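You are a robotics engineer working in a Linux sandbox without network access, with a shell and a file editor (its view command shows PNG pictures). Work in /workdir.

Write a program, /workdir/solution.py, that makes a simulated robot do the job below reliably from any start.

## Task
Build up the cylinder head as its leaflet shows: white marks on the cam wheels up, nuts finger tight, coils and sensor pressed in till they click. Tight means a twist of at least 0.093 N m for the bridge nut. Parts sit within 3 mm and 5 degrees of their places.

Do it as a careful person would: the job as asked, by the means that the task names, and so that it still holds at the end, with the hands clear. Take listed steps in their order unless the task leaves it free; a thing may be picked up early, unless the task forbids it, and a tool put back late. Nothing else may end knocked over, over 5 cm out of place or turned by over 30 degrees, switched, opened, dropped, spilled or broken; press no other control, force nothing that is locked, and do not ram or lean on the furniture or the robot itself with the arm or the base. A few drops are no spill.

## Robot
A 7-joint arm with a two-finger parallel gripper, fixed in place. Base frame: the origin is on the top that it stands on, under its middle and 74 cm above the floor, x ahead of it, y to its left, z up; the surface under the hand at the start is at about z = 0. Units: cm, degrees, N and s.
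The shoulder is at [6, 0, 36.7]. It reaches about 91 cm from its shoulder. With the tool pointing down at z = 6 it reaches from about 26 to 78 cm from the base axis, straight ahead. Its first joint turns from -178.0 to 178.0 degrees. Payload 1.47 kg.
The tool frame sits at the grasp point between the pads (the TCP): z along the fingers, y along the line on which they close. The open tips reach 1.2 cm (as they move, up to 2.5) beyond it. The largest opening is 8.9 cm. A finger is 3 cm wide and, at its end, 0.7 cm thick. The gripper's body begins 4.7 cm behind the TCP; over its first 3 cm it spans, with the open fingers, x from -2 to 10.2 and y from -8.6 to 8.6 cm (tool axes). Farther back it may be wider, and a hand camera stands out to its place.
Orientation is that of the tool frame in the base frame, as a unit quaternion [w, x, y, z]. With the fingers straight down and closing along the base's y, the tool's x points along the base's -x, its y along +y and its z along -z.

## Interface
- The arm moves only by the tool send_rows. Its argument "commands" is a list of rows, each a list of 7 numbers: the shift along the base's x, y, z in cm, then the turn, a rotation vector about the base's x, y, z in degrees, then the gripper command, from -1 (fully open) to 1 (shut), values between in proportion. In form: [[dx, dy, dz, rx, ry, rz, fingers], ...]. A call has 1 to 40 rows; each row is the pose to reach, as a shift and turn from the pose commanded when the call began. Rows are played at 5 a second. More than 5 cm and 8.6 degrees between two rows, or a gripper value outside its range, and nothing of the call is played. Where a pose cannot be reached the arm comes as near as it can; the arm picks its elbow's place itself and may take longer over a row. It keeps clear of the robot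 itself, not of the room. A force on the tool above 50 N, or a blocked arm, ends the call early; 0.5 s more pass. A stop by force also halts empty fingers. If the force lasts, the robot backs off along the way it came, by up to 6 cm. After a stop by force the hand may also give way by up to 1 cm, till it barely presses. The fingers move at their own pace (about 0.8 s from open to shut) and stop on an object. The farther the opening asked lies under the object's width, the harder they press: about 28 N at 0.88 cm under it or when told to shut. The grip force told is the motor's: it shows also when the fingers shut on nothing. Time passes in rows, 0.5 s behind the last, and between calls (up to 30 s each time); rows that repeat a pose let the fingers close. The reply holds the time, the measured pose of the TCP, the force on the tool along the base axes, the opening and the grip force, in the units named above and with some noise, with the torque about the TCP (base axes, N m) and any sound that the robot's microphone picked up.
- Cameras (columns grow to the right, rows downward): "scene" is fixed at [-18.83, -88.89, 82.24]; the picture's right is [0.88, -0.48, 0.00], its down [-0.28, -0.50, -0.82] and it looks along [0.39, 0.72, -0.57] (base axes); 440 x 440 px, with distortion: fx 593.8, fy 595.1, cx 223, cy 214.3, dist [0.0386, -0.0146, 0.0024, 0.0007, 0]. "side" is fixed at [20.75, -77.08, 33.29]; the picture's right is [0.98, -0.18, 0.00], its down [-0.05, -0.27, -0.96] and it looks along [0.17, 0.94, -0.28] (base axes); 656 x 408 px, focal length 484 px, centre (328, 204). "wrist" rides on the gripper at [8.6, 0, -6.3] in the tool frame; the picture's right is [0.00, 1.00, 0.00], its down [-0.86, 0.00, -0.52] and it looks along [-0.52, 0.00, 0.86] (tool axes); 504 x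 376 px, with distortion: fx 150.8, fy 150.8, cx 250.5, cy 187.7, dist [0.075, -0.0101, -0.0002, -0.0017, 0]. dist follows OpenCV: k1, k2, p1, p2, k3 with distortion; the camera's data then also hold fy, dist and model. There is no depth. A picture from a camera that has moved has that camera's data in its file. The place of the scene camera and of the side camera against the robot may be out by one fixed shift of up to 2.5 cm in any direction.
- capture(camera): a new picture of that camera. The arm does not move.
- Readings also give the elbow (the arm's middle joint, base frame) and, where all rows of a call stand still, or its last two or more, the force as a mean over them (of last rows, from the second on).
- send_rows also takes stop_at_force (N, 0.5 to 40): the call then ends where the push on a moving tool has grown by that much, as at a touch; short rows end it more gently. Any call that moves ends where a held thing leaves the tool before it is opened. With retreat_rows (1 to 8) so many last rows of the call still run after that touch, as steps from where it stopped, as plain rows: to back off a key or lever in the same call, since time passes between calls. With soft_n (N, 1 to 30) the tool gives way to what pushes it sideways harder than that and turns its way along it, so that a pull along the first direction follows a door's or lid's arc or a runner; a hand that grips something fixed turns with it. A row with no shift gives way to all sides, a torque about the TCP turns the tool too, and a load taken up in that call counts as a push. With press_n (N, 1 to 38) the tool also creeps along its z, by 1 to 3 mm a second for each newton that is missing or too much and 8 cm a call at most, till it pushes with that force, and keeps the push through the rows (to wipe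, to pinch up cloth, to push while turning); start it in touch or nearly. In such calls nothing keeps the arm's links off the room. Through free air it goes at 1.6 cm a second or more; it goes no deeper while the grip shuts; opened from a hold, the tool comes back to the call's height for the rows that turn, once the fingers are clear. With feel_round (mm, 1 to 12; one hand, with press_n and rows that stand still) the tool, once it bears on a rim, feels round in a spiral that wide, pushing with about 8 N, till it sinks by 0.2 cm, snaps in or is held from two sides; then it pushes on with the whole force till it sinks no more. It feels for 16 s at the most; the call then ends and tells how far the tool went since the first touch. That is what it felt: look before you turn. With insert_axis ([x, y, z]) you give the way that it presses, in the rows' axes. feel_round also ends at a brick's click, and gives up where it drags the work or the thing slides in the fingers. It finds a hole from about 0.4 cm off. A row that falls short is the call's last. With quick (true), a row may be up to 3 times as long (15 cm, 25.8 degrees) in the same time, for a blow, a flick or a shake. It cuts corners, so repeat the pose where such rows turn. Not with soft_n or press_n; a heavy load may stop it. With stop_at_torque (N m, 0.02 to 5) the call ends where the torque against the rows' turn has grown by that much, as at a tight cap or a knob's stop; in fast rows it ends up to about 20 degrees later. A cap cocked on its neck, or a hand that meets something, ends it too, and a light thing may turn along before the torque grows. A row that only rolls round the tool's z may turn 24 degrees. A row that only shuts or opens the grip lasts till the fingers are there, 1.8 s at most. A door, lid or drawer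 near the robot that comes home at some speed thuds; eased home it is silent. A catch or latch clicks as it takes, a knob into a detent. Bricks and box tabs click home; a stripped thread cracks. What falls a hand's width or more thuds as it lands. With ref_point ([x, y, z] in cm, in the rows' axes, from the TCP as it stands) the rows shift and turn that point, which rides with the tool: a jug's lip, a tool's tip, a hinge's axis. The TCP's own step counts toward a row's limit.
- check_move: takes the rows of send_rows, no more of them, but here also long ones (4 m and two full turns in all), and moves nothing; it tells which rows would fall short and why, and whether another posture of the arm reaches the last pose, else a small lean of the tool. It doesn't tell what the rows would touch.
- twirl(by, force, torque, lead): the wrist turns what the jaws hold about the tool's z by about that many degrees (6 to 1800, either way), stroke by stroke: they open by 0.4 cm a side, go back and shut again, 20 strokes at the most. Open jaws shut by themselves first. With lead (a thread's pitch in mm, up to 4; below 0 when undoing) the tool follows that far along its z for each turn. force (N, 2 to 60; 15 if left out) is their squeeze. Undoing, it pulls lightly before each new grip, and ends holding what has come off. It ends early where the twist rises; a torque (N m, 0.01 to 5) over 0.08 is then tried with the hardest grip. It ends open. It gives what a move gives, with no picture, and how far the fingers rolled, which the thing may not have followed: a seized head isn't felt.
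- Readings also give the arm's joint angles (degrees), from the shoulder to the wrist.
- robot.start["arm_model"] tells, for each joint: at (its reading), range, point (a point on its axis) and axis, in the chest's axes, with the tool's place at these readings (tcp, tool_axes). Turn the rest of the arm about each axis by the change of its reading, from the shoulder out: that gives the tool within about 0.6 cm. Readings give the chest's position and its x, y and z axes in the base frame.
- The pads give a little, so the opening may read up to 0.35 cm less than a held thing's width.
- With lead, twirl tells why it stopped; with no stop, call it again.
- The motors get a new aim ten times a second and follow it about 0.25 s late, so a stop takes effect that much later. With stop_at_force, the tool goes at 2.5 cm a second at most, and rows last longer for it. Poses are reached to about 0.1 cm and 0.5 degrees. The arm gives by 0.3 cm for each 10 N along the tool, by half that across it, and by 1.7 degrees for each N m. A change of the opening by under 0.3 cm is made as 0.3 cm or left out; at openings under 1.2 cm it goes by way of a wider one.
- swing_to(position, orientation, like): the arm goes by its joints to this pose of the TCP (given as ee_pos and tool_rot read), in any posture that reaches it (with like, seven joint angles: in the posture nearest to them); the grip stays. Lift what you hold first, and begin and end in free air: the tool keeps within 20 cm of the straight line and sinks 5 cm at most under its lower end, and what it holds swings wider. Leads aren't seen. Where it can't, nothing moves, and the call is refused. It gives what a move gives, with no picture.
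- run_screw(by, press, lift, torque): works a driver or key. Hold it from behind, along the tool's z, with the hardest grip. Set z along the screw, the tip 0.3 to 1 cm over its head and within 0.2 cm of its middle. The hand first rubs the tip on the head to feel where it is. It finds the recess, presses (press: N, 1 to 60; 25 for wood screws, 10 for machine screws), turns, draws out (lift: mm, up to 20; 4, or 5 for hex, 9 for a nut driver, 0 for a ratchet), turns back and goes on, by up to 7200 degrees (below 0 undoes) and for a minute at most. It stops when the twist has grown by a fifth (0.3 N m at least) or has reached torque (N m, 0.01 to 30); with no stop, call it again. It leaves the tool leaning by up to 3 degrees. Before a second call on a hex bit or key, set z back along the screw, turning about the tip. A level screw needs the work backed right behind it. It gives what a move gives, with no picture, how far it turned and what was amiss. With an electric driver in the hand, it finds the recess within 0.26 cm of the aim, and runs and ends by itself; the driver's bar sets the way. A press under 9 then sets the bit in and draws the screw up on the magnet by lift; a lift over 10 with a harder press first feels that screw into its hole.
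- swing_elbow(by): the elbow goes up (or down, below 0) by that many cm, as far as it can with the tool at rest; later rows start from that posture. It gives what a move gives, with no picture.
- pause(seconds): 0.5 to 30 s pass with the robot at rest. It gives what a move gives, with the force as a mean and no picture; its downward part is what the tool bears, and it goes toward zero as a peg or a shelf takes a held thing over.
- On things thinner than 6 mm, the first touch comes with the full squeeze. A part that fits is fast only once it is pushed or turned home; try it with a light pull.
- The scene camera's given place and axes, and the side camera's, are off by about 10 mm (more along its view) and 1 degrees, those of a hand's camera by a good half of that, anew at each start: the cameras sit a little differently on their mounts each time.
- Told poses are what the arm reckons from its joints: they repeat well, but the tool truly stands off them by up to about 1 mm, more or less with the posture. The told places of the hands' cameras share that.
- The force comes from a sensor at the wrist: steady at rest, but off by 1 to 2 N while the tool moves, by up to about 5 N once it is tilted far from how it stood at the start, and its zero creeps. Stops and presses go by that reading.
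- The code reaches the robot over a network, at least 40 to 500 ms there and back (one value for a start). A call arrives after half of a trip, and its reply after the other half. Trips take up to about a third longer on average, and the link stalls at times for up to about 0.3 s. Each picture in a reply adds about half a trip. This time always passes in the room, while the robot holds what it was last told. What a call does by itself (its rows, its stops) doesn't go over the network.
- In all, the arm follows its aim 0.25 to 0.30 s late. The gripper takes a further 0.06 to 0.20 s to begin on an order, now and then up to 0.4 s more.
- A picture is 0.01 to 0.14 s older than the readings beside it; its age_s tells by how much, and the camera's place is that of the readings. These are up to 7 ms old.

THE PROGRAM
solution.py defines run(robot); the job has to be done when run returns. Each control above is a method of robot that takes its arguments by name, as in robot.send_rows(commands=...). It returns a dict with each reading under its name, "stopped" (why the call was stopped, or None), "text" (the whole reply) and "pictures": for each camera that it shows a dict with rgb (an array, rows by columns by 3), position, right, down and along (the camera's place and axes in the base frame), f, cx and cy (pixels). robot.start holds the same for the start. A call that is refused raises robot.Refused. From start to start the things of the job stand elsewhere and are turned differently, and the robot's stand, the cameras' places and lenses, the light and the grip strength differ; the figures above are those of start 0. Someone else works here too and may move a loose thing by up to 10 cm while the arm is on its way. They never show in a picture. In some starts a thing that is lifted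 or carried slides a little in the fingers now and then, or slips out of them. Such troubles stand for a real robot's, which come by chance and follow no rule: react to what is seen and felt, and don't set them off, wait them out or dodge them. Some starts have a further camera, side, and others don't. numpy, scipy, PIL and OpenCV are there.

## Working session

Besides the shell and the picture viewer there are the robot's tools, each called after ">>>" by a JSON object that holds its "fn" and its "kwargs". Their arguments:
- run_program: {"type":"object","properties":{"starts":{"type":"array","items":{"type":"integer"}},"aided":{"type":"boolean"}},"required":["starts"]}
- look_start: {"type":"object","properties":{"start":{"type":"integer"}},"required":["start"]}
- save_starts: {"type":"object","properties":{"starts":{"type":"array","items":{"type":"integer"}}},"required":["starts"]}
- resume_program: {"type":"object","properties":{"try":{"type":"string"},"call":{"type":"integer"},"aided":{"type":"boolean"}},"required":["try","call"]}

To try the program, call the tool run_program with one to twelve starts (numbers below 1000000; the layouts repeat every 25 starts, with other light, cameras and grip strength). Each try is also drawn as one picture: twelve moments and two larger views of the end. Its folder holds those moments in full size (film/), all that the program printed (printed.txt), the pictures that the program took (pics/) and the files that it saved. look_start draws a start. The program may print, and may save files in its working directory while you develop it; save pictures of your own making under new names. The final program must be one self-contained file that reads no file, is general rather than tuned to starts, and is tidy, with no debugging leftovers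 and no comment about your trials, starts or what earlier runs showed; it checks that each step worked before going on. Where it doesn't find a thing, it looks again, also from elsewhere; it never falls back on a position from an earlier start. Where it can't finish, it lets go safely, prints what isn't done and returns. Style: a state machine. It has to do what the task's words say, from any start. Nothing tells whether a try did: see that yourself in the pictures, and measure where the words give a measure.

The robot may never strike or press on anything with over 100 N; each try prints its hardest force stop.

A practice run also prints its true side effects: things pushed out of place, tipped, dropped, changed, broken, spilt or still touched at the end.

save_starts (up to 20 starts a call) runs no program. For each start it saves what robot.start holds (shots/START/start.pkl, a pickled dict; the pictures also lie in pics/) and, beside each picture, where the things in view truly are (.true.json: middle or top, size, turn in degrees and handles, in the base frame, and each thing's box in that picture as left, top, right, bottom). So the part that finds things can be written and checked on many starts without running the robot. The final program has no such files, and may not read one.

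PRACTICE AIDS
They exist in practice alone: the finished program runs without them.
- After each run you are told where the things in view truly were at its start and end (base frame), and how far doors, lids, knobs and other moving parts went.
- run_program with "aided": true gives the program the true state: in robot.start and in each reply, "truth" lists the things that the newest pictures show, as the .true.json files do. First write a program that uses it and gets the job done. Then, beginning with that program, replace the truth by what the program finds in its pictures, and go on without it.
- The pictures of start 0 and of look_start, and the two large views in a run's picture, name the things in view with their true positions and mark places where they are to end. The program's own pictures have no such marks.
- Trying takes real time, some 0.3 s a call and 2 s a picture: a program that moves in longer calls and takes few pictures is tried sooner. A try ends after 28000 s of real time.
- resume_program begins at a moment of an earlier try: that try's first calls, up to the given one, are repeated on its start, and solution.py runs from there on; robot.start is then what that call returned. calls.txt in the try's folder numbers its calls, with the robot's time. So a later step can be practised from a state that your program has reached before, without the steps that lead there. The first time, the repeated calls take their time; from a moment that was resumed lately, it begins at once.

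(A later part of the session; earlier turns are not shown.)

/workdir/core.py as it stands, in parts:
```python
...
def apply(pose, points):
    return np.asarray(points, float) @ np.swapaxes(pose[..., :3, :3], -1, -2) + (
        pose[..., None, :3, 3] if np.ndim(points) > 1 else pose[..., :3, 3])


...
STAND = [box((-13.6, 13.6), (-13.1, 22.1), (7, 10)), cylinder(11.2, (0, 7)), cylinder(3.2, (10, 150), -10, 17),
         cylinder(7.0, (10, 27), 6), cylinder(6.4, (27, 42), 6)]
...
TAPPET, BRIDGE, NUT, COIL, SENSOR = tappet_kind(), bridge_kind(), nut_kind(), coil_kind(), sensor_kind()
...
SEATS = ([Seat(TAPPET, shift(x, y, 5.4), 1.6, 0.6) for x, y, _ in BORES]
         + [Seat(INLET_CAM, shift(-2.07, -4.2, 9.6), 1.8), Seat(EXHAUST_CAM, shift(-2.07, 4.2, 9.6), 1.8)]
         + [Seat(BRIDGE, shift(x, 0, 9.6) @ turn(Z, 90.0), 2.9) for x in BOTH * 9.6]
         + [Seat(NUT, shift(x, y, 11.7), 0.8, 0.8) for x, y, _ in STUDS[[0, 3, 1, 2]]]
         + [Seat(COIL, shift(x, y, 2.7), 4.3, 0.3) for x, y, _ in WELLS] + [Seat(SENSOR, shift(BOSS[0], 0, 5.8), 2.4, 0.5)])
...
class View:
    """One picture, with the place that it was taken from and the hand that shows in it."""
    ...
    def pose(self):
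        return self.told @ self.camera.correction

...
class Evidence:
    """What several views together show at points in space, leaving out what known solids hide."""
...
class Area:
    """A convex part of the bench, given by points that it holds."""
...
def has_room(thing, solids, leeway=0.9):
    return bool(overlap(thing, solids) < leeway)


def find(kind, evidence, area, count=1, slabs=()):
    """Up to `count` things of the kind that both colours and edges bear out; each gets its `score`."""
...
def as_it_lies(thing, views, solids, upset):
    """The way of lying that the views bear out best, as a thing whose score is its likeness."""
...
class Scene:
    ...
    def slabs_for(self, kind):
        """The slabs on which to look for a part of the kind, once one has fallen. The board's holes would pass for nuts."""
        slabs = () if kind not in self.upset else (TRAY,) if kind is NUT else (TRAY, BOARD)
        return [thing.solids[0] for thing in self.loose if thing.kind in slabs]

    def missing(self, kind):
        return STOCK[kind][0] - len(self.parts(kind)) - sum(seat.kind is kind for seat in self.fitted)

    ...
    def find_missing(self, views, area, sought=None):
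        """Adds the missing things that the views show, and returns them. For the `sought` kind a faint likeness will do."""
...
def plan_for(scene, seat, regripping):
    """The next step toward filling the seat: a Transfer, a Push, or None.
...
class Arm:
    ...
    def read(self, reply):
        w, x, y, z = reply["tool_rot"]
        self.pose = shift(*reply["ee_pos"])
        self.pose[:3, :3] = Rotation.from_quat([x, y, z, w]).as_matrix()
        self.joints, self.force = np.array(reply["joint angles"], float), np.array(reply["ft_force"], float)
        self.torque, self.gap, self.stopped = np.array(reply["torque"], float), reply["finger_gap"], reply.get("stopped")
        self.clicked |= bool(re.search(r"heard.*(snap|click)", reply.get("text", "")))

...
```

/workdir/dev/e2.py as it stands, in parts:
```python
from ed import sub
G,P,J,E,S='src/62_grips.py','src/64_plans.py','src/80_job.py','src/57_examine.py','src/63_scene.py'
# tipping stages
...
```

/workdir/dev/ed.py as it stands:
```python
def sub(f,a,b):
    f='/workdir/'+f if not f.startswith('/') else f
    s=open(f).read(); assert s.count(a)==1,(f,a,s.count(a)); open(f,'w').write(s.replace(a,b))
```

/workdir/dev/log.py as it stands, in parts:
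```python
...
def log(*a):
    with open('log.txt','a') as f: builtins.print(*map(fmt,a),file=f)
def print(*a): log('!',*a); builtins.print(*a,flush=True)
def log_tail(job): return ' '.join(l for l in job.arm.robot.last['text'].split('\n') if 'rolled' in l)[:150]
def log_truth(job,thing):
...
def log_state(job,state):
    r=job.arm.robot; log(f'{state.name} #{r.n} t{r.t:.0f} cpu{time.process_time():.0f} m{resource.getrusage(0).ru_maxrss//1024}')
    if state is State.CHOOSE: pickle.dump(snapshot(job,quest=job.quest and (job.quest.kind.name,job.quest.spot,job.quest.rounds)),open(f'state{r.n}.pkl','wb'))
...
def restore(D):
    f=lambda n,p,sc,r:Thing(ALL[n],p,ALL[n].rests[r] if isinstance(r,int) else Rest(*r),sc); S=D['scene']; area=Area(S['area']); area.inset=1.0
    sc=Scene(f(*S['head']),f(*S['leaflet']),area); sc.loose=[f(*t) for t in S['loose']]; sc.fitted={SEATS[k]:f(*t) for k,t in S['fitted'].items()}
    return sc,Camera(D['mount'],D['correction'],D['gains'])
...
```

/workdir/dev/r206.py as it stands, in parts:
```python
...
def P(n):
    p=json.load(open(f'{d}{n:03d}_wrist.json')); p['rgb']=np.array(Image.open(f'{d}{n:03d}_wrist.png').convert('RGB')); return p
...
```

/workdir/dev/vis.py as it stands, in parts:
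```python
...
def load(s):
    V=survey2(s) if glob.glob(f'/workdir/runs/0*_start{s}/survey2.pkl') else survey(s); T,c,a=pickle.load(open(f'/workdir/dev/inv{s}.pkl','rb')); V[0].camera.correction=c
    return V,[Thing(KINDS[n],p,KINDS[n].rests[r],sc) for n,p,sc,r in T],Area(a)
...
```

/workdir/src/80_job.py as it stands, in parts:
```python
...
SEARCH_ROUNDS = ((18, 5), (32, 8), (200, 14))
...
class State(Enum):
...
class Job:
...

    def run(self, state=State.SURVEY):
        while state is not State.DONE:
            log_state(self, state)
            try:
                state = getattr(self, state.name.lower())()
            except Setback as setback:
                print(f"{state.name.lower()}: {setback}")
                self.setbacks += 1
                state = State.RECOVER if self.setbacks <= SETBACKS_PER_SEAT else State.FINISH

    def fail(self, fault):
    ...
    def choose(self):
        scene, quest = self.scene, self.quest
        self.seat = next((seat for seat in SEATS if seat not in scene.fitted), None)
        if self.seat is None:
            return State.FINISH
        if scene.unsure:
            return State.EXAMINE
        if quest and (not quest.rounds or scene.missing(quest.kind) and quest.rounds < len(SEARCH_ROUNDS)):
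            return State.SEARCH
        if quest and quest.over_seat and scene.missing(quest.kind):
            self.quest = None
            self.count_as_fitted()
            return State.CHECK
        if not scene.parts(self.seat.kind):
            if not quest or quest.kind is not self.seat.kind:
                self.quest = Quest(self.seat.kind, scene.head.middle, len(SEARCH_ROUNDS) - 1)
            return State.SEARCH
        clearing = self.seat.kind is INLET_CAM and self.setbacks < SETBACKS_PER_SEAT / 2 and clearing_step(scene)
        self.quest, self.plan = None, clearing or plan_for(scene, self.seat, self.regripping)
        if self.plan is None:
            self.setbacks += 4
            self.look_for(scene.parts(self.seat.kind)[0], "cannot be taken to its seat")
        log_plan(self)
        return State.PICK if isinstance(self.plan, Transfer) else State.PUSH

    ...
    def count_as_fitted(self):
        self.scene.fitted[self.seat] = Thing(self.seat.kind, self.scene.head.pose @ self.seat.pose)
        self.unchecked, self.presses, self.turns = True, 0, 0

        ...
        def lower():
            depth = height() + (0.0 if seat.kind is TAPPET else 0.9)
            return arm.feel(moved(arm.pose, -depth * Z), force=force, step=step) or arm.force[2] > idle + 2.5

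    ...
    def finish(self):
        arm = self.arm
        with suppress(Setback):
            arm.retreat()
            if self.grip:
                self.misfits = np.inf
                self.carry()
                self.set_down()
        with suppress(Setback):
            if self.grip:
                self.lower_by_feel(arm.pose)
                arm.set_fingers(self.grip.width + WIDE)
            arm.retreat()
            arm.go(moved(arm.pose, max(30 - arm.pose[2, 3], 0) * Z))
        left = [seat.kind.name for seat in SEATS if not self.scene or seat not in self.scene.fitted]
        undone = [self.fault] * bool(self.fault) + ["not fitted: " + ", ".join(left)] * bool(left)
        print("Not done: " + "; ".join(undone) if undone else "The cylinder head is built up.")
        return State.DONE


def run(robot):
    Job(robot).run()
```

```bash
cd /workdir/dev && python3 - <<'E'
from ed import sub
sub('src/80_job.py','''        if quest and (not quest.rounds or scene.missing(quest.kind) and quest.rounds < len(SEARCH_ROUNDS)):
            return State.SEARCH
        if quest and quest.over_seat and scene.missing(quest.kind):
            self.quest = None
            self.count_as_fitted()
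            return State.CHECK
''','''        if quest and quest.over_seat and scene.missing(quest.kind) and max(quest.rounds, quest.misses) >= len(SEARCH_ROUNDS):
            self.quest = None
            self.count_as_fitted()
            return State.CHECK
        if quest and (not quest.rounds or scene.missing(quest.kind) and quest.rounds < len(SEARCH_ROUNDS)):
            return State.SEARCH
''')
sub('src/80_job.py','''    def run(self, state=State.SURVEY):
        while state is not State.DONE:
            log_state(self, state)
            try:
                state = getattr(self, state.name.lower())()
            except Setback as setback:
                print(f"{state.name.lower()}: {setback}")
''','''    def run(self, state=State.SURVEY):
        """Whatever goes wrong in a state, the arm gets clear, and the job goes on from there or ends safely."""
        while state is not State.DONE:
            log_state(self, state)
            try:
                state = getattr(self, state.name.lower())()
            except Exception as setback:
                print(f"{state.name.lower()}: {setback}")
                log_trouble(setback)
''')
s=open('/workdir/src/80_job.py').read(); print(s.count('suppress(Setback)'))
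open('/workdir/src/80_job.py','w').write(s.replace('suppress(Setback)','suppress(Exception)'))
s=open('log.py').read()
if 'log_trouble' not in s:
    s=s.replace("def log_tail(job)","def log_trouble(e):\n    import traceback\n    if not isinstance(e,Setback): log(traceback.format_exc())\ndef log_tail(job)"); open('log.py','w').write(s)
E
cd /workdir; cat dev/strip.py; ./build.sh dev/log.py; cd dev; cat > r206c.py <<'E'
from r206 import *
D=pickle.load(open('r206.pkl','rb'))
sc,cam=restore(D); V=[View(P(n),cam,8.9) for n in ns if 378<=n<=391]
gone=sc.gone(V); sc.loose=[t for t in sc.loose if t not in gone]; sc.upset.add(TAPPET)
t,=sc.find_missing(V,Area([[38,-22,0]],18),TAPPET); print(t.middle,t.score)
solids=sc.solids(t); seen=find(TAPPET,Evidence(V,STAND+solids),Area([apply(t.pose,TAPPET.marks[0].points[0])],2.0),1,sc.slabs_for(TAPPET))[0]
seen=as_it_lies(seen,V,solids,True); print(seen.middle,seen.pose[:3,2],seen.score,has_room(seen,STAND+solids))
sc.loose=[x for x in sc.loose if x.kind is not TAPPET]+[seen]
p=plan_for(sc,SEATS[4],False); print(type(p),p.cost,p.stage)
E
export OMP_NUM_THREADS=1; python3 r206c.py
```

```text
2
"""final build: core.py without the log lines"""
import re,sys
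s=open('/workdir/core.py').read()
s=''.join(l for l in s.splitlines(True) if not re.match(r'\s*log(_\w+)?(\(| = )',l))
assert not re.search(r'\blog(_\w+)?\b',s), re.findall(r'.*\blog(?:_\w+)?\b.*',s)
open(sys.argv[1],'w').write(s); compile(s,'s','exec'); print(len(s.splitlines()),'lines; longest',max(map(len,s.splitlines())))
3012 solution.py
[ 40.7  -25.07   4.9 ] 0.9227632798817385
[ 40.71 -25.05   4.88] [-0.01 -0.02  1.  ] 0.8718021752168023 True
<class 'core.Transfer'> 2.2325931787305002 None
```

>>> {"fn": "run_program", "kwargs": {"starts": [206,209,212,213,214,215,216,217,218,219,220,221]}}

```text
start 206: the program ran to its end; ended at 3026 s after 2048 calls; force stops 0; side effects: none; picture: runs/045_start206/film.png
truly, at the start (base frame, cm): cylinder head middle [28.0, 8.3, 6.3], turned -90.0 degrees; bucket tappet middle [37.6, -8.0, 1.3], turned 97.0 degrees; bucket tappet middle [34.1, -27.3, 1.3], turned 127.0 degrees; bucket tappet middle [34.7, -18.7, 1.3], turned 111.0 degrees; bucket tappet middle [14.7, -27.4, 1.3], turned -53.0 degrees; bucket tappet middle [43.5, 18.3, 1.3], turned -17.0 degrees; bucket tappet middle [42.7, 10.9, 1.3], turned 42.0 degrees; bucket tappet middle [30.4, -38.9, 1.3], turned -10.0 degrees; bucket tappet middle [18.6, -8.9, 1.3], turned -151.0 degrees; inlet camshaft middle [10.2, 30.0, 2.3], turned 4.0 degrees; exhaust camshaft middle [53.6, 48.0, 2.2], turned 96.0 degrees; bearing bridge middle [18.5, 46.5, 1.1], turned 150.0 degrees; bearing bridge middle [32.7, 25.6, 1.1], turned 95.0 degrees; bridge nut middle [49.6, -15.2, 0.7], turned 155.0 degrees; bridge nut middle [31.1, -7.1, 0.7], turned 10.0 degrees; bridge nut middle [15.1, -37.7, 0.7], turned -171.0 degrees
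truly, at the end (base frame, cm): cylinder head middle [28.0, 8.2, 6.3], turned -90.0 degrees; bucket tappet middle [32.2, 7.7, 6.7], turned 94.0 degrees; bucket tappet middle [32.2, 16.1, 6.7], turned -131.0 degrees; bucket tappet middle [23.8, 7.7, 6.7], turned 172.0 degrees; bucket tappet middle [23.8, 3.9, 6.7], turned 31.0 degrees; bucket tappet middle [23.8, 16.0, 6.7], turned 148.0 degrees; bucket tappet middle [23.8, 12.3, 6.7], turned 26.0 degrees; bucket tappet middle [32.2, 12.3, 6.7], turned -42.0 degrees; bucket tappet middle [32.2, 3.9, 6.7], turned -6.0 degrees; inlet camshaft middle [23.8, 11.9, 9.6], turned -90.0 degrees; exhaust camshaft middle [32.2, 11.9, 9.6], turned -90.0 degrees; bearing bridge middle [28.0, 19.4, 10.7], turned 90.0 degrees; bearing bridge middle [28.0, 0.4, 10.7], turned 90.0 degrees; bridge nut middle [34.6, 0.4, 12.4], turned 157.0 degrees; bridge nut middle [21.4, 0.4, 12.4], turned -32.0 degrees; bridge nut middle [21.4, 19.4, 12.4], turned 49.0 degrees
pick: the arm was stopped: stopped in row 4: the held thing left the tool; the commanded pose is now the measured one
recover: the arm was stopped: stopped in row 1: the held thing left the tool; the commanded pose is now the measured one
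pick: the tappet was not gripped as planned
set_down: the hand was stopped on its way down: stopped in row 5: the force on the tool changed by as much as was asked; the commanded pose now lies on the row's line, as far along as the tool got
The cylinder head is built up.

start 209: the program ran to its end; ended at 3383 s after 2143 calls; force stops 0; side effects: none; picture: runs/045_start209/film.png
truly, at the start (base frame, cm): cylinder head middle [28.0, 23.3, 6.3], turned -90.0 degrees; bucket tappet middle [42.8, 14.7, 1.3], turned 60.0 degrees; bucket tappet middle [34.5, 3.9, 1.3], turned -15.0 degrees; bucket tappet middle [14.6, 9.2, 1.3], turned 163.0 degrees; bucket tappet middle [31.0, -28.3, 1.3], turned 113.0 degrees; bucket tappet middle [58.6, -1.0, 1.3], turned 81.0 degrees; bucket tappet middle [35.6, -22.1, 1.3], turned 58.0 degrees; bucket tappet middle [33.7, -4.4, 1.3], turned 73.0 degrees; bucket tappet middle [36.6, -29.9, 1.3], turned 131.0 degrees; inlet camshaft middle [19.4, 41.7, 2.3], turned -178.0 degrees; exhaust camshaft middle [49.4, 58.6, 2.8], turned -160.0 degrees; bearing bridge middle [2.5, 59.2, 1.1], turned -52.0 degrees; bearing bridge middle [22.4, 58.7, 1.1], turned -15.0 degrees; bridge nut middle [25.3, -23.6, 0.7], turned 175.0 degrees; bridge nut middle [7.9, -20.6, 0.7], turned 128.0 degrees; bridge nut middle [47.7, -24.6, 0.7], turned 151.0 degrees
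truly, at the end (base frame, cm): cylinder head middle [28.0, 23.3, 6.3], turned -90.0 degrees; bucket tappet middle [32.2, 31.1, 6.7], turned 16.0 degrees; bucket tappet middle [32.1, 22.7, 6.7], turned -6.0 degrees; bucket tappet middle [23.7, 27.3, 6.7], turned -90.0 degrees; bucket tappet middle [23.8, 22.7, 6.7], turned -111.0 degrees; bucket tappet middle [32.1, 27.3, 6.7], turned -55.0 degrees; bucket tappet middle [23.8, 18.9, 6.7], turned 171.0 degrees; bucket tappet middle [23.7, 31.1, 6.7], turned -100.0 degrees; inlet camshaft middle [23.8, 26.9, 9.6], turned -90.0 degrees; exhaust camshaft middle [32.2, 27.0, 9.6], turned -90.0 degrees; bearing bridge middle [28.0, 34.5, 10.7], turned -90.0 degrees; bearing bridge middle [27.9, 15.5, 10.7], turned -90.0 degrees; bridge nut middle [34.6, 34.5, 12.4], turned -16.0 degrees; bridge nut middle [21.4, 15.5, 12.4], turned -147.0 degrees; bridge nut middle [34.6, 15.5, 12.4], turned -87.0 degrees; bridge nut middle [21.4, 34.5, 12.4], turned -161.0 degrees
pick: the sensor is not where it was
pick: the sensor has something in the fingers' way
pick: the sensor has something in the fingers' way
push: the sensor was pushed out, to be gripped
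push: the sensor lies differently
choose: the sensor cannot be taken to its seat
push: the sensor was pushed out, to be gripped
The cylinder head is built up.

start 212: the program ran to its end; ended at 2987 s after 2066 calls; force stops 0; side effects: none; picture: runs/045_start212/film.png
truly, at the start (base frame, cm): cylinder head middle [28.0, 28.3, 6.3], turned -90.0 degrees; bucket tappet middle [14.7, -5.5, 1.3], turned 37.0 degrees; bucket tappet middle [21.5, 0.0, 2.3], turned 90.0 degrees; bucket tappet middle [28.2, 12.1, 1.3], turned -151.0 degrees; bucket tappet middle [43.2, -19.7, 1.3], turned 139.0 degrees; bucket tappet middle [34.6, -2.1, 1.3], turned 99.0 degrees; bucket tappet middle [37.9, 11.9, 1.3], turned -16.0 degrees; bucket tappet middle [33.1, -11.8, 1.3], turned -88.0 degrees; bucket tappet middle [32.2, -19.9, 1.3], turned 17.0 degrees; inlet camshaft middle [34.5, 69.1, 4.0], turned -106.0 degrees; exhaust camshaft middle [43.3, 66.5, 4.0], turned -106.0 degrees; bearing bridge middle [24.2, 74.5, 1.1], turned -175.0 degrees; bearing bridge middle [12.3, 52.1, 1.1], turned -18.0 degrees; bridge nut middle [56.5, 0.9, 0.7], turned -111.0 degrees; bridge nut middle [52.3, -5.7, 0.7], turned -59.0 degrees; bridge nut middle [48.3, -19.8, 0.7], turned -152.0 degrees
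truly, at the end (base frame, cm): cylinder head middle [28.0, 28.3, 6.3], turned -90.0 degrees; bucket tappet middle [23.8, 23.9, 6.7], turned 118.0 degrees; bucket tappet middle [32.2, 27.7, 6.7], turned -78.0 degrees; bucket tappet middle [23.8, 36.2, 6.7], turned 137.0 degrees; bucket tappet middle [23.8, 27.7, 6.7], turned 8.0 degrees; bucket tappet middle [32.2, 36.1, 6.7], turned 24.0 degrees; bucket tappet middle [32.2, 32.4, 6.7], turned 7.0 degrees; bucket tappet middle [23.8, 32.4, 6.7], turned -125.0 degrees; inlet camshaft middle [23.8, 32.0, 9.6], turned -90.0 degrees; exhaust camshaft middle [32.2, 32.1, 9.6], turned -90.0 degrees; bearing bridge middle [28.0, 20.5, 10.7], turned 89.0 degrees; bearing bridge middle [28.1, 39.5, 10.7], turned -90.0 degrees; bridge nut middle [34.6, 39.5, 12.4], turned -99.0 degrees; bridge nut middle [21.4, 39.5, 12.4], turned 124.0 degrees; bridge nut middle [34.6, 20.5, 12.4], turned -27.0 degrees; bridge nut middle [21.4, 20.5, 12.4], turned -123.0 degrees
The cylinder head is built up.

start 213: the program ran to its end; ended at 3495 s after 2119 calls; force stops 0; side effects: none; picture: runs/045_start213/film.png
truly, at the start (base frame, cm): cylinder head middle [28.0, -11.7, 6.3], turned -90.0 degrees; bucket tappet middle [35.1, -28.7, 1.3], turned -100.0 degrees; bucket tappet middle [34.8, -49.1, 1.3], turned -33.0 degrees; bucket tappet middle [35.5, -41.4, 1.3], turned -26.0 degrees; bucket tappet middle [50.4, -59.9, 1.3], turned -15.0 degrees; bucket tappet middle [8.8, -57.5, 1.3], turned -8.0 degrees; bucket tappet middle [50.2, -47.3, 1.3], turned -140.0 degrees; bucket tappet middle [29.3, -65.1, 1.3], turned 130.0 degrees; bucket tappet middle [27.6, -57.4, 1.3], turned -5.0 degrees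; inlet camshaft middle [33.6, 23.0, 4.0], turned -90.0 degrees; exhaust camshaft middle [42.8, 23.0, 4.0], turned -90.0 degrees; bearing bridge middle [16.2, 12.1, 1.1], turned -154.0 degrees; bearing bridge middle [14.9, 33.4, 1.1], turned -153.0 degrees; bridge nut middle [21.9, -58.8, 0.7], turned 93.0 degrees; bridge nut middle [40.0, -29.5, 0.7], turned -34.0 degrees; bridge nut middle [44.1, -59.1, 0.7], turned -159.0 degrees
truly, at the end (base frame, cm): cylinder head middle [28.0, -11.7, 6.3], turned -90.0 degrees; bucket tappet middle [23.8, -3.9, 6.7], turned -169.0 degrees; bucket tappet middle [23.8, -7.7, 6.7], turned 21.0 degrees; bucket tappet middle [32.2, -3.9, 6.7], turned 117.0 degrees; bucket tappet middle [32.2, -16.1, 6.7], turned 126.0 degrees; bucket tappet middle [32.2, -7.7, 6.7], turned -138.0 degrees; bucket tappet middle [32.2, -12.3, 6.7], turned 22.0 degrees; bucket tappet middle [23.8, -16.1, 6.7], turned 9.0 degrees; bucket tappet middle [23.8, -12.3, 6.7], turned -97.0 degrees; inlet camshaft middle [23.8, -8.0, 9.6], turned -90.0 degrees; exhaust camshaft middle [32.2, -8.1, 9.6], turned -90.0 degrees; bearing bridge middle [27.9, -0.6, 10.7], turned 90.0 degrees; bearing bridge middle [28.0, -19.5, 10.7], turned 90.0 degrees; bridge nut middle [34.6, -0.5, 12.4], turned -170.0 degrees; bridge nut middle [21.4, -0.5, 12.4], turned -32.0 degrees; bridge nut middle [21.4, -19.5, 12.4], turned -9.0 degrees
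push: the bridge was pushed out, to be gripped
The cylinder head is built up.

start 214: the program ran to its end; ended at 3637 s after 2381 calls; force stops 0; side effects: none; picture: runs/045_start214/film.png
truly, at the start (base frame, cm): cylinder head middle [27.6, 28.9, 6.3], turned -89.0 degrees; bucket tappet middle [11.0, 23.6, 1.3], turned -177.0 degrees; bucket tappet middle [57.4, 1.5, 1.3], turned -59.0 degrees; bucket tappet middle [21.5, -6.0, 2.3], turned 90.0 degrees; bucket tappet middle [34.0, 4.9, 1.3], turned -18.0 degrees; bucket tappet middle [34.2, -8.5, 1.3], turned -50.0 degrees; bucket tappet middle [36.6, 12.5, 1.3], turned -138.0 degrees; bucket tappet middle [30.0, -19.8, 1.3], turned -27.0 degrees; bucket tappet middle [14.0, -22.3, 1.3], turned -160.0 degrees; inlet camshaft middle [32.1, 62.9, 4.0], turned -91.0 degrees; exhaust camshaft middle [41.3, 62.8, 4.0], turned -91.0 degrees; bearing bridge middle [5.9, 52.0, 1.1], turned -77.0 degrees; bearing bridge middle [17.5, 65.3, 1.1], turned -14.0 degrees; bridge nut middle [49.6, -5.7, 0.7], turned 100.0 degrees; bridge nut middle [51.0, -14.5, 0.7], turned -7.0 degrees; bridge nut middle [35.8, -13.3, 0.7], turned -41.0 degrees
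truly, at the end (base frame, cm): cylinder head middle [27.6, 28.9, 6.3], turned -89.0 degrees; bucket tappet middle [31.7, 36.8, 6.7], turned -15.0 degrees; bucket tappet middle [23.5, 24.5, 6.7], turned 113.0 degrees; bucket tappet middle [23.5, 28.3, 6.7], turned -89.0 degrees; bucket tappet middle [31.8, 33.0, 6.7], turned 62.0 degrees; bucket tappet middle [23.3, 36.6, 6.7], turned -152.0 degrees; bucket tappet middle [23.4, 32.9, 6.7], turned -156.0 degrees; bucket tappet middle [31.8, 28.4, 6.7], turned -158.0 degrees; inlet camshaft middle [23.4, 32.6, 9.6], turned -89.0 degrees; exhaust camshaft middle [31.8, 32.7, 9.6], turned -89.0 degrees; bearing bridge middle [27.5, 40.2, 10.7], turned -90.0 degrees; bearing bridge middle [27.8, 21.2, 10.7], turned -89.0 degrees; bridge nut middle [20.9, 40.0, 12.4], turned -83.0 degrees; bridge nut middle [34.1, 40.2, 12.4], turned -72.0 degrees; bridge nut middle [21.2, 21.0, 12.4], turned 97.0 degrees; bridge nut middle [34.4, 21.2, 12.4], turned -125.0 degrees
pick: the tappet is not where it was
pick: the arm was stopped: stopped in row 5: the held thing left the tool; the commanded pose is now the measured one
carry: the arm was stopped: the held thing left the tool; the commanded pose is now the measured one
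pick: the arm was stopped: stopped in row 1: the held thing left the tool; the commanded pose is now the measured one
carry: the arm was stopped: the held thing left the tool; the commanded pose is now the measured one
The cylinder head is built up.

start 215: the program ran to its end; ended at 3285 s after 1990 calls; force stops 0; side effects: none; picture: runs/045_start215/film.png
truly, at the start (base frame, cm): cylinder head middle [26.2, 11.9, 6.3], turned -81.0 degrees; bucket tappet middle [33.9, -17.4, 1.3], turned 20.0 degrees; bucket tappet middle [29.9, -40.1, 1.3], turned 161.0 degrees; bucket tappet middle [11.8, -27.6, 1.3], turned 46.0 degrees; bucket tappet middle [33.7, -29.4, 1.3], turned 117.0 degrees; bucket tappet middle [33.2, -23.9, 1.3], turned -53.0 degrees; bucket tappet middle [42.0, -1.2, 1.3], turned -46.0 degrees; bucket tappet middle [35.9, -44.9, 1.3], turned 120.0 degrees; bucket tappet middle [26.3, -32.5, 2.3], turned 89.0 degrees; inlet camshaft middle [36.4, 46.5, 4.0], turned -94.0 degrees; exhaust camshaft middle [45.5, 45.9, 4.0], turned -94.0 degrees; bearing bridge middle [11.7, 38.8, 1.1], turned -169.0 degrees; bearing bridge middle [26.8, 40.1, 1.1], turned 2.0 degrees; bridge nut middle [41.3, 16.6, 0.7], turned 38.0 degrees; bridge nut middle [50.9, -37.9, 0.7], turned 104.0 degrees; bridge nut middle [50.9, -17.0, 0.7], turned -139.0 degrees
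truly, at the end (base frame, cm): cylinder head middle [26.2, 11.8, 6.3], turned -81.0 degrees; bucket tappet middle [30.4, 11.9, 6.7], turned 106.0 degrees; bucket tappet middle [21.4, 15.1, 6.7], turned -81.0 degrees; bucket tappet middle [31.1, 8.2, 6.7], turned 174.0 degrees; bucket tappet middle [20.8, 18.9, 6.7], turned 151.0 degrees; bucket tappet middle [29.7, 16.4, 6.7], turned 7.0 degrees; bucket tappet middle [22.2, 10.6, 6.7], turned -61.0 degrees; bucket tappet middle [22.8, 6.8, 6.7], turned -104.0 degrees; bucket tappet middle [29.1, 20.2, 6.7], turned 145.0 degrees; inlet camshaft middle [21.5, 14.7, 9.6], turned -81.0 degrees; exhaust camshaft middle [29.8, 16.1, 9.6], turned -81.0 degrees; bearing bridge middle [24.4, 22.9, 10.7], turned 99.0 degrees; bearing bridge middle [27.5, 4.1, 10.7], turned -81.0 degrees; bridge nut middle [17.9, 21.8, 12.4], turned -1.0 degrees; bridge nut middle [20.9, 3.1, 12.4], turned 95.0 degrees; bridge nut middle [34.0, 5.2, 12.4], turned -96.0 degrees
pick: the arm was stopped: stopped in row 4: the held thing left the tool; the commanded pose is now the measured one
The cylinder head is built up.

start 216: the program ran to its end; ended at 3806 s after 2341 calls; force stops 0; side effects: none; picture: runs/045_start216/film.png
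truly, at the start (base frame, cm): cylinder head middle [29.2, 17.5, 6.3], turned 176.0 degrees; bucket tappet middle [32.8, -30.1, 1.3], turned -157.0 degrees; bucket tappet middle [40.7, 3.6, 1.3], turned -51.0 degrees; bucket tappet middle [7.2, -24.1, 1.3], turned -31.0 degrees; bucket tappet middle [15.5, -30.9, 2.3], turned 95.0 degrees; bucket tappet middle [31.5, -23.6, 1.3], turned 57.0 degrees; bucket tappet middle [26.2, 0.7, 1.3], turned -150.0 degrees; bucket tappet middle [33.7, 0.2, 1.3], turned -58.0 degrees; bucket tappet middle [37.3, -43.9, 1.3], turned 113.0 degrees; inlet camshaft middle [31.1, 51.9, 2.2], turned -85.0 degrees; exhaust camshaft middle [47.0, 42.5, 2.4], turned 2.0 degrees; bearing bridge middle [21.9, 40.0, 1.1], turned 8.0 degrees; bearing bridge middle [2.7, 32.0, 1.1], turned -137.0 degrees; bridge nut middle [24.8, -39.5, 0.7], turned 151.0 degrees; bridge nut middle [30.6, -13.5, 0.7], turned -67.0 degrees; bridge nut middle [26.0, -4.5, 0.7], turned -156.0 degrees
truly, at the end (base frame, cm): cylinder head middle [29.2, 17.5, 6.3], turned 176.0 degrees; bucket tappet middle [37.3, 21.2, 6.7], turned -121.0 degrees; bucket tappet middle [36.7, 12.8, 6.7], turned 60.0 degrees; bucket tappet middle [25.1, 22.0, 6.7], turned 26.0 degrees; bucket tappet middle [32.9, 13.0, 6.7], turned 65.0 degrees; bucket tappet middle [33.5, 21.4, 6.7], turned 36.0 degrees; bucket tappet middle [24.6, 13.6, 6.7], turned -155.0 degrees; bucket tappet middle [28.3, 13.3, 6.7], turned -171.0 degrees; bucket tappet middle [28.9, 21.7, 6.7], turned -81.0 degrees; inlet camshaft middle [33.2, 21.4, 9.6], turned 176.0 degrees; exhaust camshaft middle [32.6, 13.0, 9.6], turned 176.0 degrees; bearing bridge middle [40.5, 16.8, 10.7], turned -4.0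 degrees; bearing bridge middle [21.4, 18.0, 10.7], turned 176.0 degrees; bridge nut middle [40.8, 23.3, 12.4], turned 156.0 degrees; bridge nut middle [40.0, 10.2, 12.4], turned -73.0 degrees; bridge nut middle [21.9, 24.6, 12.4], turned -43.0 degrees
pick: the arm was stopped: stopped in row 4: the held thing left the tool; the commanded pose is now the measured one
pick: the tappet is not where it was
pick: the tappet is not where it was
carry: the arm was stopped: the held thing left the tool; the commanded pose is now the measured one
pick: the nut is not where it was
pick: the nut is not where it was
The cylinder head is built up.

start 217: the program ran to its end; ended at 3885 s after 2389 calls; force stops 0; side effects: none; picture: runs/045_start217/film.png
truly, at the start (base frame, cm): cylinder head middle [28.0, 8.3, 6.3], turned -90.0 degrees; bucket tappet middle [42.3, -0.5, 1.3], turned 143.0 degrees; bucket tappet middle [34.5, -32.0, 1.3], turned 1.0 degrees; bucket tappet middle [36.9, -37.9, 1.3], turned 23.0 degrees; bucket tappet middle [46.8, -40.6, 1.3], turned 110.0 degrees; bucket tappet middle [43.9, -8.5, 1.3], turned -166.0 degrees; bucket tappet middle [34.6, -15.1, 1.3], turned -129.0 degrees; bucket tappet middle [34.6, -23.9, 1.3], turned 158.0 degrees; bucket tappet middle [20.5, -42.5, 1.3], turned 1.0 degrees; inlet camshaft middle [32.3, 47.1, 4.0], turned -85.0 degrees; exhaust camshaft middle [41.5, 47.9, 4.0], turned -85.0 degrees; bearing bridge middle [8.9, 38.9, 1.1], turned -93.0 degrees; bearing bridge middle [15.7, 25.2, 1.1], turned -94.0 degrees; bridge nut middle [40.2, 13.1, 0.7], turned 8.0 degrees; bridge nut middle [43.6, 18.7, 0.7], turned -86.0 degrees; bridge nut middle [52.4, -30.0, 0.7], turned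 9.0 degrees
truly, at the end (base frame, cm): cylinder head middle [28.0, 8.3, 6.3], turned -90.0 degrees; bucket tappet middle [23.8, 7.7, 6.7], turned -132.0 degrees; bucket tappet middle [23.7, 16.1, 6.7], turned 131.0 degrees; bucket tappet middle [32.2, 7.7, 6.7], turned -97.0 degrees; bucket tappet middle [32.2, 3.9, 6.7], turned -61.0 degrees; bucket tappet middle [23.8, 12.3, 6.7], turned -34.0 degrees; bucket tappet middle [23.8, 3.9, 6.7], turned 172.0 degrees; bucket tappet middle [32.2, 12.3, 6.7], turned 82.0 degrees; bucket tappet middle [32.2, 16.1, 6.7], turned -107.0 degrees; inlet camshaft middle [23.8, 12.0, 9.6], turned -90.0 degrees; exhaust camshaft middle [32.2, 12.0, 9.6], turned -90.0 degrees; bearing bridge middle [28.0, 19.6, 10.7], turned -90.0 degrees; bearing bridge middle [28.0, 0.6, 10.7], turned -90.0 degrees; bridge nut middle [34.6, 19.5, 12.4], turned -34.0 degrees; bridge nut middle [21.4, 19.6, 12.4], turned -3.0 degrees; bridge nut middle [21.4, 0.6, 12.4], turned 141.0 degrees
pick: the arm was stopped: stopped in row 4: the held thing left the tool; the commanded pose is now the measured one
recover: the arm was stopped: stopped in row 1: the held thing left the tool; the commanded pose is now the measured one
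push: the bridge was pushed out, to be gripped
pick: the arm was stopped: stopped in row 3: the held thing left the tool; the commanded pose is now the measured one
recover: the arm was stopped: stopped in row 3: the held thing left the tool; the commanded pose is now the measured one
start_nut: the nut's thread did not take
carry: the arm was stopped: the held thing left the tool; the commanded pose is now the measured one
The cylinder head is built up.

start 218: the program ran to its end; ended at 3182 s after 2069 calls; force stops 0; side effects: none; picture: runs/045_start218/film.png
truly, at the start (base frame, cm): cylinder head middle [29.8, 9.5, 6.3], turned -88.0 degrees; bucket tappet middle [22.8, -9.5, 1.3], turned -84.0 degrees; bucket tappet middle [31.5, -30.7, 1.3], turned 31.0 degrees; bucket tappet middle [27.7, -19.7, 1.3], turned -160.0 degrees; bucket tappet middle [28.6, -43.5, 1.3], turned -123.0 degrees; bucket tappet middle [29.5, -10.7, 1.3], turned -136.0 degrees; bucket tappet middle [50.8, -41.0, 1.3], turned -70.0 degrees; bucket tappet middle [12.4, -38.4, 1.3], turned 106.0 degrees; bucket tappet middle [51.4, -17.2, 1.3], turned 54.0 degrees; inlet camshaft middle [33.4, 40.5, 4.0], turned -90.0 degrees; exhaust camshaft middle [56.3, 47.1, 2.3], turned 95.0 degrees; bearing bridge middle [4.8, 23.0, 1.1], turned -95.0 degrees; bearing bridge middle [16.1, 43.8, 1.1], turned -155.0 degrees; bridge nut middle [25.7, -31.8, 0.7], turned 116.0 degrees; bridge nut middle [27.4, -37.9, 0.7], turned -102.0 degrees; bridge nut middle [23.5, -38.8, 0.7], turned 19.0 degrees
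truly, at the end (base frame, cm): cylinder head middle [29.8, 9.5, 6.3], turned -88.0 degrees; bucket tappet middle [34.2, 5.3, 6.7], turned 104.0 degrees; bucket tappet middle [25.3, 17.1, 6.7], turned -115.0 degrees; bucket tappet middle [25.6, 8.7, 6.7], turned -117.0 degrees; bucket tappet middle [33.8, 13.6, 6.7], turned 103.0 degrees; bucket tappet middle [34.0, 9.1, 6.7], turned -7.0 degrees; bucket tappet middle [25.8, 4.9, 6.7], turned -8.0 degrees; bucket tappet middle [33.6, 17.4, 6.7], turned -60.0 degrees; bucket tappet middle [25.4, 13.3, 6.7], turned 146.0 degrees; inlet camshaft middle [25.4, 13.1, 9.6], turned -88.0 degrees; exhaust camshaft middle [33.8, 13.3, 9.6], turned -88.0 degrees; bearing bridge middle [30.1, 1.7, 10.7], turned 92.0 degrees; bearing bridge middle [29.3, 20.7, 10.7], turned 93.0 degrees; bridge nut middle [35.9, 21.0, 12.4], turned -63.0 degrees; bridge nut middle [36.7, 2.0, 12.4], turned -86.0 degrees; bridge nut middle [22.7, 20.4, 12.4], turned -132.0 degrees
pick: the arm was stopped: stopped in row 4: the held thing left the tool; the commanded pose is now the measured one
pick: the arm was stopped: stopped in row 4: the held thing left the tool; the commanded pose is now the measured one
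push: the bridge was pushed out, to be gripped
The cylinder head is built up.

start 219: the program ran to its end; ended at 2358 s after 1543 calls; force stops 0; side effects: none; picture: runs/045_start219/film.png
truly, at the start (base frame, cm): cylinder head middle [27.2, 28.5, 6.3], turned -90.0 degrees; bucket tappet middle [35.0, 4.0, 1.3], turned 133.0 degrees; bucket tappet middle [42.5, -21.0, 1.3], turned 72.0 degrees; bucket tappet middle [7.1, -17.6, 1.3], turned 101.0 degrees; bucket tappet middle [42.0, 19.9, 1.3], turned -110.0 degrees; bucket tappet middle [35.2, -1.5, 1.3], turned -36.0 degrees; bucket tappet middle [22.9, -17.3, 1.3], turned -44.0 degrees; bucket tappet middle [54.3, 3.9, 1.3], turned -28.0 degrees; bucket tappet middle [30.0, -18.9, 1.3], turned 21.0 degrees; inlet camshaft middle [13.1, 71.2, 2.3], turned 11.0 degrees; exhaust camshaft middle [46.1, 66.3, 4.0], turned -100.0 degrees; bearing bridge middle [12.7, 48.2, 1.1], turned -87.0 degrees; bearing bridge middle [15.2, 57.2, 1.1], turned 59.0 degrees; bridge nut middle [43.3, 13.4, 0.7], turned 115.0 degrees; bridge nut middle [48.5, -3.0, 0.7], turned -82.0 degrees; bridge nut middle [34.6, -12.4, 0.7], turned -142.0 degrees
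truly, at the end (base frame, cm): cylinder head middle [27.2, 28.5, 6.3], turned -90.0 degrees; bucket tappet middle [22.9, 32.5, 6.7], turned -154.0 degrees; bucket tappet middle [22.9, 36.3, 6.7], turned 83.0 degrees; bucket tappet middle [31.4, 27.9, 6.7], turned -81.0 degrees; bucket tappet middle [23.0, 24.1, 6.7], turned 92.0 degrees; bucket tappet middle [31.4, 32.5, 6.7], turned 44.0 degrees; bucket tappet middle [23.0, 27.9, 6.7], turned 150.0 degrees; bucket tappet middle [31.4, 24.1, 6.7], turned -56.0 degrees; bucket tappet middle [31.3, 36.4, 6.7], turned -137.0 degrees; inlet camshaft middle [23.0, 32.3, 9.6], turned -90.0 degrees; exhaust camshaft middle [32.7, 30.3, 12.0], turned -97.0 degrees; bearing bridge middle [12.7, 48.2, 1.1], turned -87.0 degrees; bearing bridge middle [15.2, 57.2, 1.1], turned 59.0 degrees; bridge nut middle [43.3, 13.4, 0.7], turned 115.0 degrees; bridge nut middle [48.5, -3.0, 0.7], turned -82.0 degrees; bridge nut middle [34.6, -12.4, 0.7], turned -142.0 degrees
carry: the arm was stopped: the held thing left the tool; the commanded pose is now the measured one
pick: the arm was stopped: stopped in row 6: the held thing left the tool; the commanded pose is now the measured one
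pick: the tappet lies differently
insert: the exhaust camshaft slid in the fingers
carry: the arm was stopped: the held thing left the tool; the commanded pose is now the measured one
check: the exhaust camshaft is not in its seat
Not done: not fitted: exhaust camshaft, bridge, bridge, nut, nut, nut, nut, coil, coil, sensor

start 220: the program ran to its end; ended at 3039 s after 2076 calls; force stops 0; side effects: none; picture: runs/045_start220/film.png
truly, at the start (base frame, cm): cylinder head middle [28.0, 18.3, 6.3], turned -90.0 degrees; bucket tappet middle [15.8, -29.9, 1.3], turned -35.0 degrees; bucket tappet middle [43.2, 16.1, 1.3], turned 62.0 degrees; bucket tappet middle [35.2, -13.5, 1.3], turned 8.0 degrees; bucket tappet middle [56.9, -6.1, 1.3], turned 50.0 degrees; bucket tappet middle [42.7, 2.6, 1.3], turned -174.0 degrees; bucket tappet middle [34.0, -5.4, 1.3], turned -158.0 degrees; bucket tappet middle [34.3, 1.8, 1.3], turned 173.0 degrees; bucket tappet middle [12.4, -23.7, 1.3], turned 79.0 degrees; inlet camshaft middle [30.8, 58.6, 4.0], turned -102.0 degrees; exhaust camshaft middle [53.7, 57.1, 2.3], turned 72.0 degrees; bearing bridge middle [30.5, 36.6, 1.1], turned -106.0 degrees; bearing bridge middle [4.7, 52.5, 1.1], turned -18.0 degrees; bridge nut middle [52.9, -20.8, 0.7], turned 132.0 degrees; bridge nut middle [27.0, -30.5, 0.7], turned 114.0 degrees; bridge nut middle [43.6, -31.2, 0.7], turned 156.0 degrees
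truly, at the end (base frame, cm): cylinder head middle [28.0, 18.3, 6.3], turned -90.0 degrees; bucket tappet middle [23.8, 17.6, 6.7], turned 57.0 degrees; bucket tappet middle [23.8, 26.1, 6.7], turned -134.0 degrees; bucket tappet middle [32.2, 22.3, 6.7], turned -83.0 degrees; bucket tappet middle [23.8, 22.3, 6.7], turned -166.0 degrees; bucket tappet middle [32.2, 26.1, 6.7], turned 0.0 degrees; bucket tappet middle [32.2, 17.7, 6.7], turned -16.0 degrees; bucket tappet middle [23.8, 13.9, 6.7], turned -82.0 degrees; bucket tappet middle [32.2, 13.8, 6.7], turned -130.0 degrees; inlet camshaft middle [23.8, 22.0, 9.6], turned -90.0 degrees; exhaust camshaft middle [32.2, 21.9, 9.6], turned -90.0 degrees; bearing bridge middle [27.9, 10.4, 10.7], turned 90.0 degrees; bearing bridge middle [28.0, 29.4, 10.7], turned -90.0 degrees; bridge nut middle [21.4, 10.5, 12.4], turned 159.0 degrees; bridge nut middle [34.6, 10.4, 12.4], turned -70.0 degrees; bridge nut middle [34.6, 29.4, 12.4], turned -124.0 degrees
pick: the coil is not where it was
The cylinder head is built up.

start 221: the program ran to its end; ended at 3209 s after 1992 calls; force stops 0; side effects: none; picture: runs/045_start221/film.png
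truly, at the start (base frame, cm): cylinder head middle [26.2, 19.8, 6.3], turned -91.0 degrees; bucket tappet middle [29.5, 2.8, 1.3], turned -92.0 degrees; bucket tappet middle [35.5, -0.6, 1.3], turned -142.0 degrees; bucket tappet middle [21.5, -16.0, 2.3], turned 90.0 degrees; bucket tappet middle [34.6, -20.5, 1.3], turned -134.0 degrees; bucket tappet middle [33.8, -10.2, 1.3], turned 148.0 degrees; bucket tappet middle [23.6, -35.8, 1.3], turned 49.0 degrees; bucket tappet middle [51.8, -5.1, 1.3], turned -86.0 degrees; bucket tappet middle [50.5, -27.7, 1.3], turned 162.0 degrees; inlet camshaft middle [31.8, 54.1, 4.0], turned -103.0 degrees; exhaust camshaft middle [53.7, 58.5, 2.3], turned -73.0 degrees; bearing bridge middle [7.6, 35.3, 1.1], turned -137.0 degrees; bearing bridge middle [15.3, 59.4, 1.1], turned 26.0 degrees; bridge nut middle [41.0, 22.5, 0.7], turned 62.0 degrees; bridge nut middle [33.5, -15.1, 0.7], turned 107.0 degrees; bridge nut middle [36.7, -30.7, 0.7], turned 116.0 degrees
truly, at the end (base frame, cm): cylinder head middle [26.2, 19.8, 6.3], turned -91.0 degrees; bucket tappet middle [22.0, 15.5, 6.7], turned -5.0 degrees; bucket tappet middle [30.4, 19.0, 6.7], turned 31.0 degrees; bucket tappet middle [30.3, 15.3, 6.7], turned -138.0 degrees; bucket tappet middle [22.1, 23.8, 6.7], turned -42.0 degrees; bucket tappet middle [22.0, 19.2, 6.7], turned -109.0 degrees; bucket tappet middle [22.2, 27.7, 6.7], turned 171.0 degrees; bucket tappet middle [30.6, 27.4, 6.7], turned 85.0 degrees; bucket tappet middle [30.5, 23.6, 6.7], turned -74.0 degrees; inlet camshaft middle [22.1, 23.6, 9.6], turned -91.0 degrees; exhaust camshaft middle [30.5, 23.3, 9.6], turned -91.0 degrees; bearing bridge middle [26.5, 30.9, 10.7], turned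 89.0 degrees; bearing bridge middle [26.1, 11.9, 10.7], turned -91.0 degrees; bridge nut middle [19.9, 31.1, 12.4], turned 127.0 degrees; bridge nut middle [19.5, 12.1, 12.4], turned 27.0 degrees; bridge nut middle [33.1, 30.8, 12.4], turned 169.0 degrees
pick: the sensor is not where it was
The cylinder head is built up.
```

```bash
cd /workdir; grep -l Traceback runs/045_*/log.txt; cp solution.py dev/solution_045_dev.py; cp -r src src_045; n=$(grep -n "plan 9 " runs/045_start219/log.txt | head -1 | cut -d: -f1); tail -n +$n runs/045_start219/log.txt | cut -c1-220 | head -120
```

```text
  plan 9 exhaust camshaft [46.2 66.1 4.18]  2.28 w 3.70 lean 34 33
PICK #1074 t1685 cpu75 m204
  confirm 0.69 0.88 [46.0 66.0 4.18] [-0.21 -0.03 -0.00] 
  confirm 0.65 0.84 [46.0 66.0 4.18] [0.02 -0.02 -0.00] 
  shut 3.75 3.70 [0.01 0.03 -0.06] [0.20 0.30 1.60]
  hand ref 1093 0.52 3.75 
CARRY #1096 t1717 cpu75 m204
  hand now 1098 0.54 3.75 
    refused swing_to it found no way there; nothing moved
INSERT #1102 t1725 cpu76 m204
  hand now 1104 0.25 SLID [0.46 -0.10 -0.56] [-6.36 -9.36 -2.95] 3.01 
! insert: the exhaust camshaft slid in the fingers
RECOVER #1104 t1726 cpu76 m204
CARRY #1105 t1728 cpu76 m204
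  hand now 1107 0.38 SLID [-0.02 -0.02 0.05] [-2.67 -5.93 -1.28] 2.94 
    stopped swing_to 1108 the held thing left the tool; the commanded pose is now the measured one [31.5 33.9 20.5] 0.00
! carry: the arm was stopped: the held thing left the tool; the commanded pose is now the measured one
RECOVER #1108 t1731 cpu76 m204
CHOOSE #1111 t1735 cpu76 m204
SEARCH #1111 t1735 cpu76 m204
  scene 5 tap:0.88 coi:0.83 cam:0.70 inl:1.00 exh:1.00(-1) coi:0.82 sen:0.76 bri:0.82 tap:1.00 nut:0.85
CHOOSE #1131 t1764 cpu77 m204
SEARCH #1131 t1764 cpu77 m204
  scene 13 tap:0.88 coi:0.83 cam:0.70 inl:1.00 exh:1.00(-1) coi:0.82 sen:0.76 bri:0.82 tap:1.00 nut:0.85
CHOOSE #1156 t1801 cpu78 m204
SEARCH #1156 t1801 cpu78 m204
  scene 27 tap:0.88 coi:0.83 cam:0.70 inl:1.00 exh:1.00(-1) coi:0.82 sen:0.76 bri:0.82 tap:1.00 nut:0.85
CHOOSE #1202 t1864 cpu80 m204
CHECK #1202 t1864 cpu80 m204
  head 0.67 [-0.18 0.11 -0.08] 
  check 1 0.00 [0.00 0.00 0.00] 0.00 
  head 0.44 [-0.03 0.02 0.03] 
  check 2 0.21 [0.08 0.09 -0.31] 1.07 
! check: the exhaust camshaft is not in its seat
RECOVER #1222 t1897 cpu80 m204
CHOOSE #1224 t1898 cpu80 m204
SEARCH #1224 t1898 cpu80 m204
  scene 5 tap:0.88 coi:0.83 cam:0.70 inl:1.00 exh:1.00(-1) coi:0.82 sen:0.76 bri:0.82 tap:1.00 nut:0.85
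CHOOSE #1243 t1925 cpu81 m204
SEARCH #1243 t1925 cpu81 m204
  scene 13 tap:0.88 coi:0.83 cam:0.70 inl:1.00 exh:1.00(-1) coi:0.82 sen:0.76 bri:0.82 tap:1.00 nut:0.85
CHOOSE #1268 t1958 cpu82 m204
SEARCH #1268 t1958 cpu82 m204
  scene 27 tap:0.88 coi:0.83 cam:0.70 inl:1.00 exh:1.00(-1) coi:0.82 sen:0.76 bri:0.82 tap:1.00 nut:0.85
CHOOSE #1314 t2022 cpu83 m204
SEARCH #1314 t2022 cpu83 m204
  scene 28 tap:0.88 coi:0.83 cam:0.70 inl:1.00 exh:1.00(-1) coi:0.82 sen:0.76 bri:0.82 tap:1.00 nut:0.85
CHOOSE #1357 t2085 cpu88 m204
SEARCH #1357 t2085 cpu88 m204
  scene 28 tap:0.88 coi:0.83 cam:0.70 inl:1.00 exh:1.00(-1) coi:0.82 sen:0.76 bri:0.82 tap:1.00 nut:0.85
CHOOSE #1404 t2156 cpu91 m207
SEARCH #1404 t2156 cpu91 m207
  scene 28 tap:0.88 coi:0.83 cam:0.70 inl:1.00 exh:1.00(-1) coi:0.82 sen:0.76 bri:0.82 tap:1.00 nut:0.85
CHOOSE #1449 t2221 cpu93 m209
SEARCH #1449 t2221 cpu93 m209
  scene 28 tap:0.88 coi:0.83 cam:0.70 inl:1.00 exh:1.00(-1) coi:0.82 sen:0.76 bri:0.82 tap:1.00 nut:0.85
CHOOSE #1494 t2280 cpu99 m209
SEARCH #1494 t2280 cpu99 m209
  scene 28 tap:0.88 coi:0.83 cam:0.70 inl:1.00 exh:1.00(-1) coi:0.82 sen:0.76 bri:0.82 tap:1.00 nut:0.85
FINISH #1540 t2355 cpu104 m209
! Not done: not fitted: exhaust camshaft, bridge, bridge, nut, nut, nut, nut, coil, coil, sensor
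```

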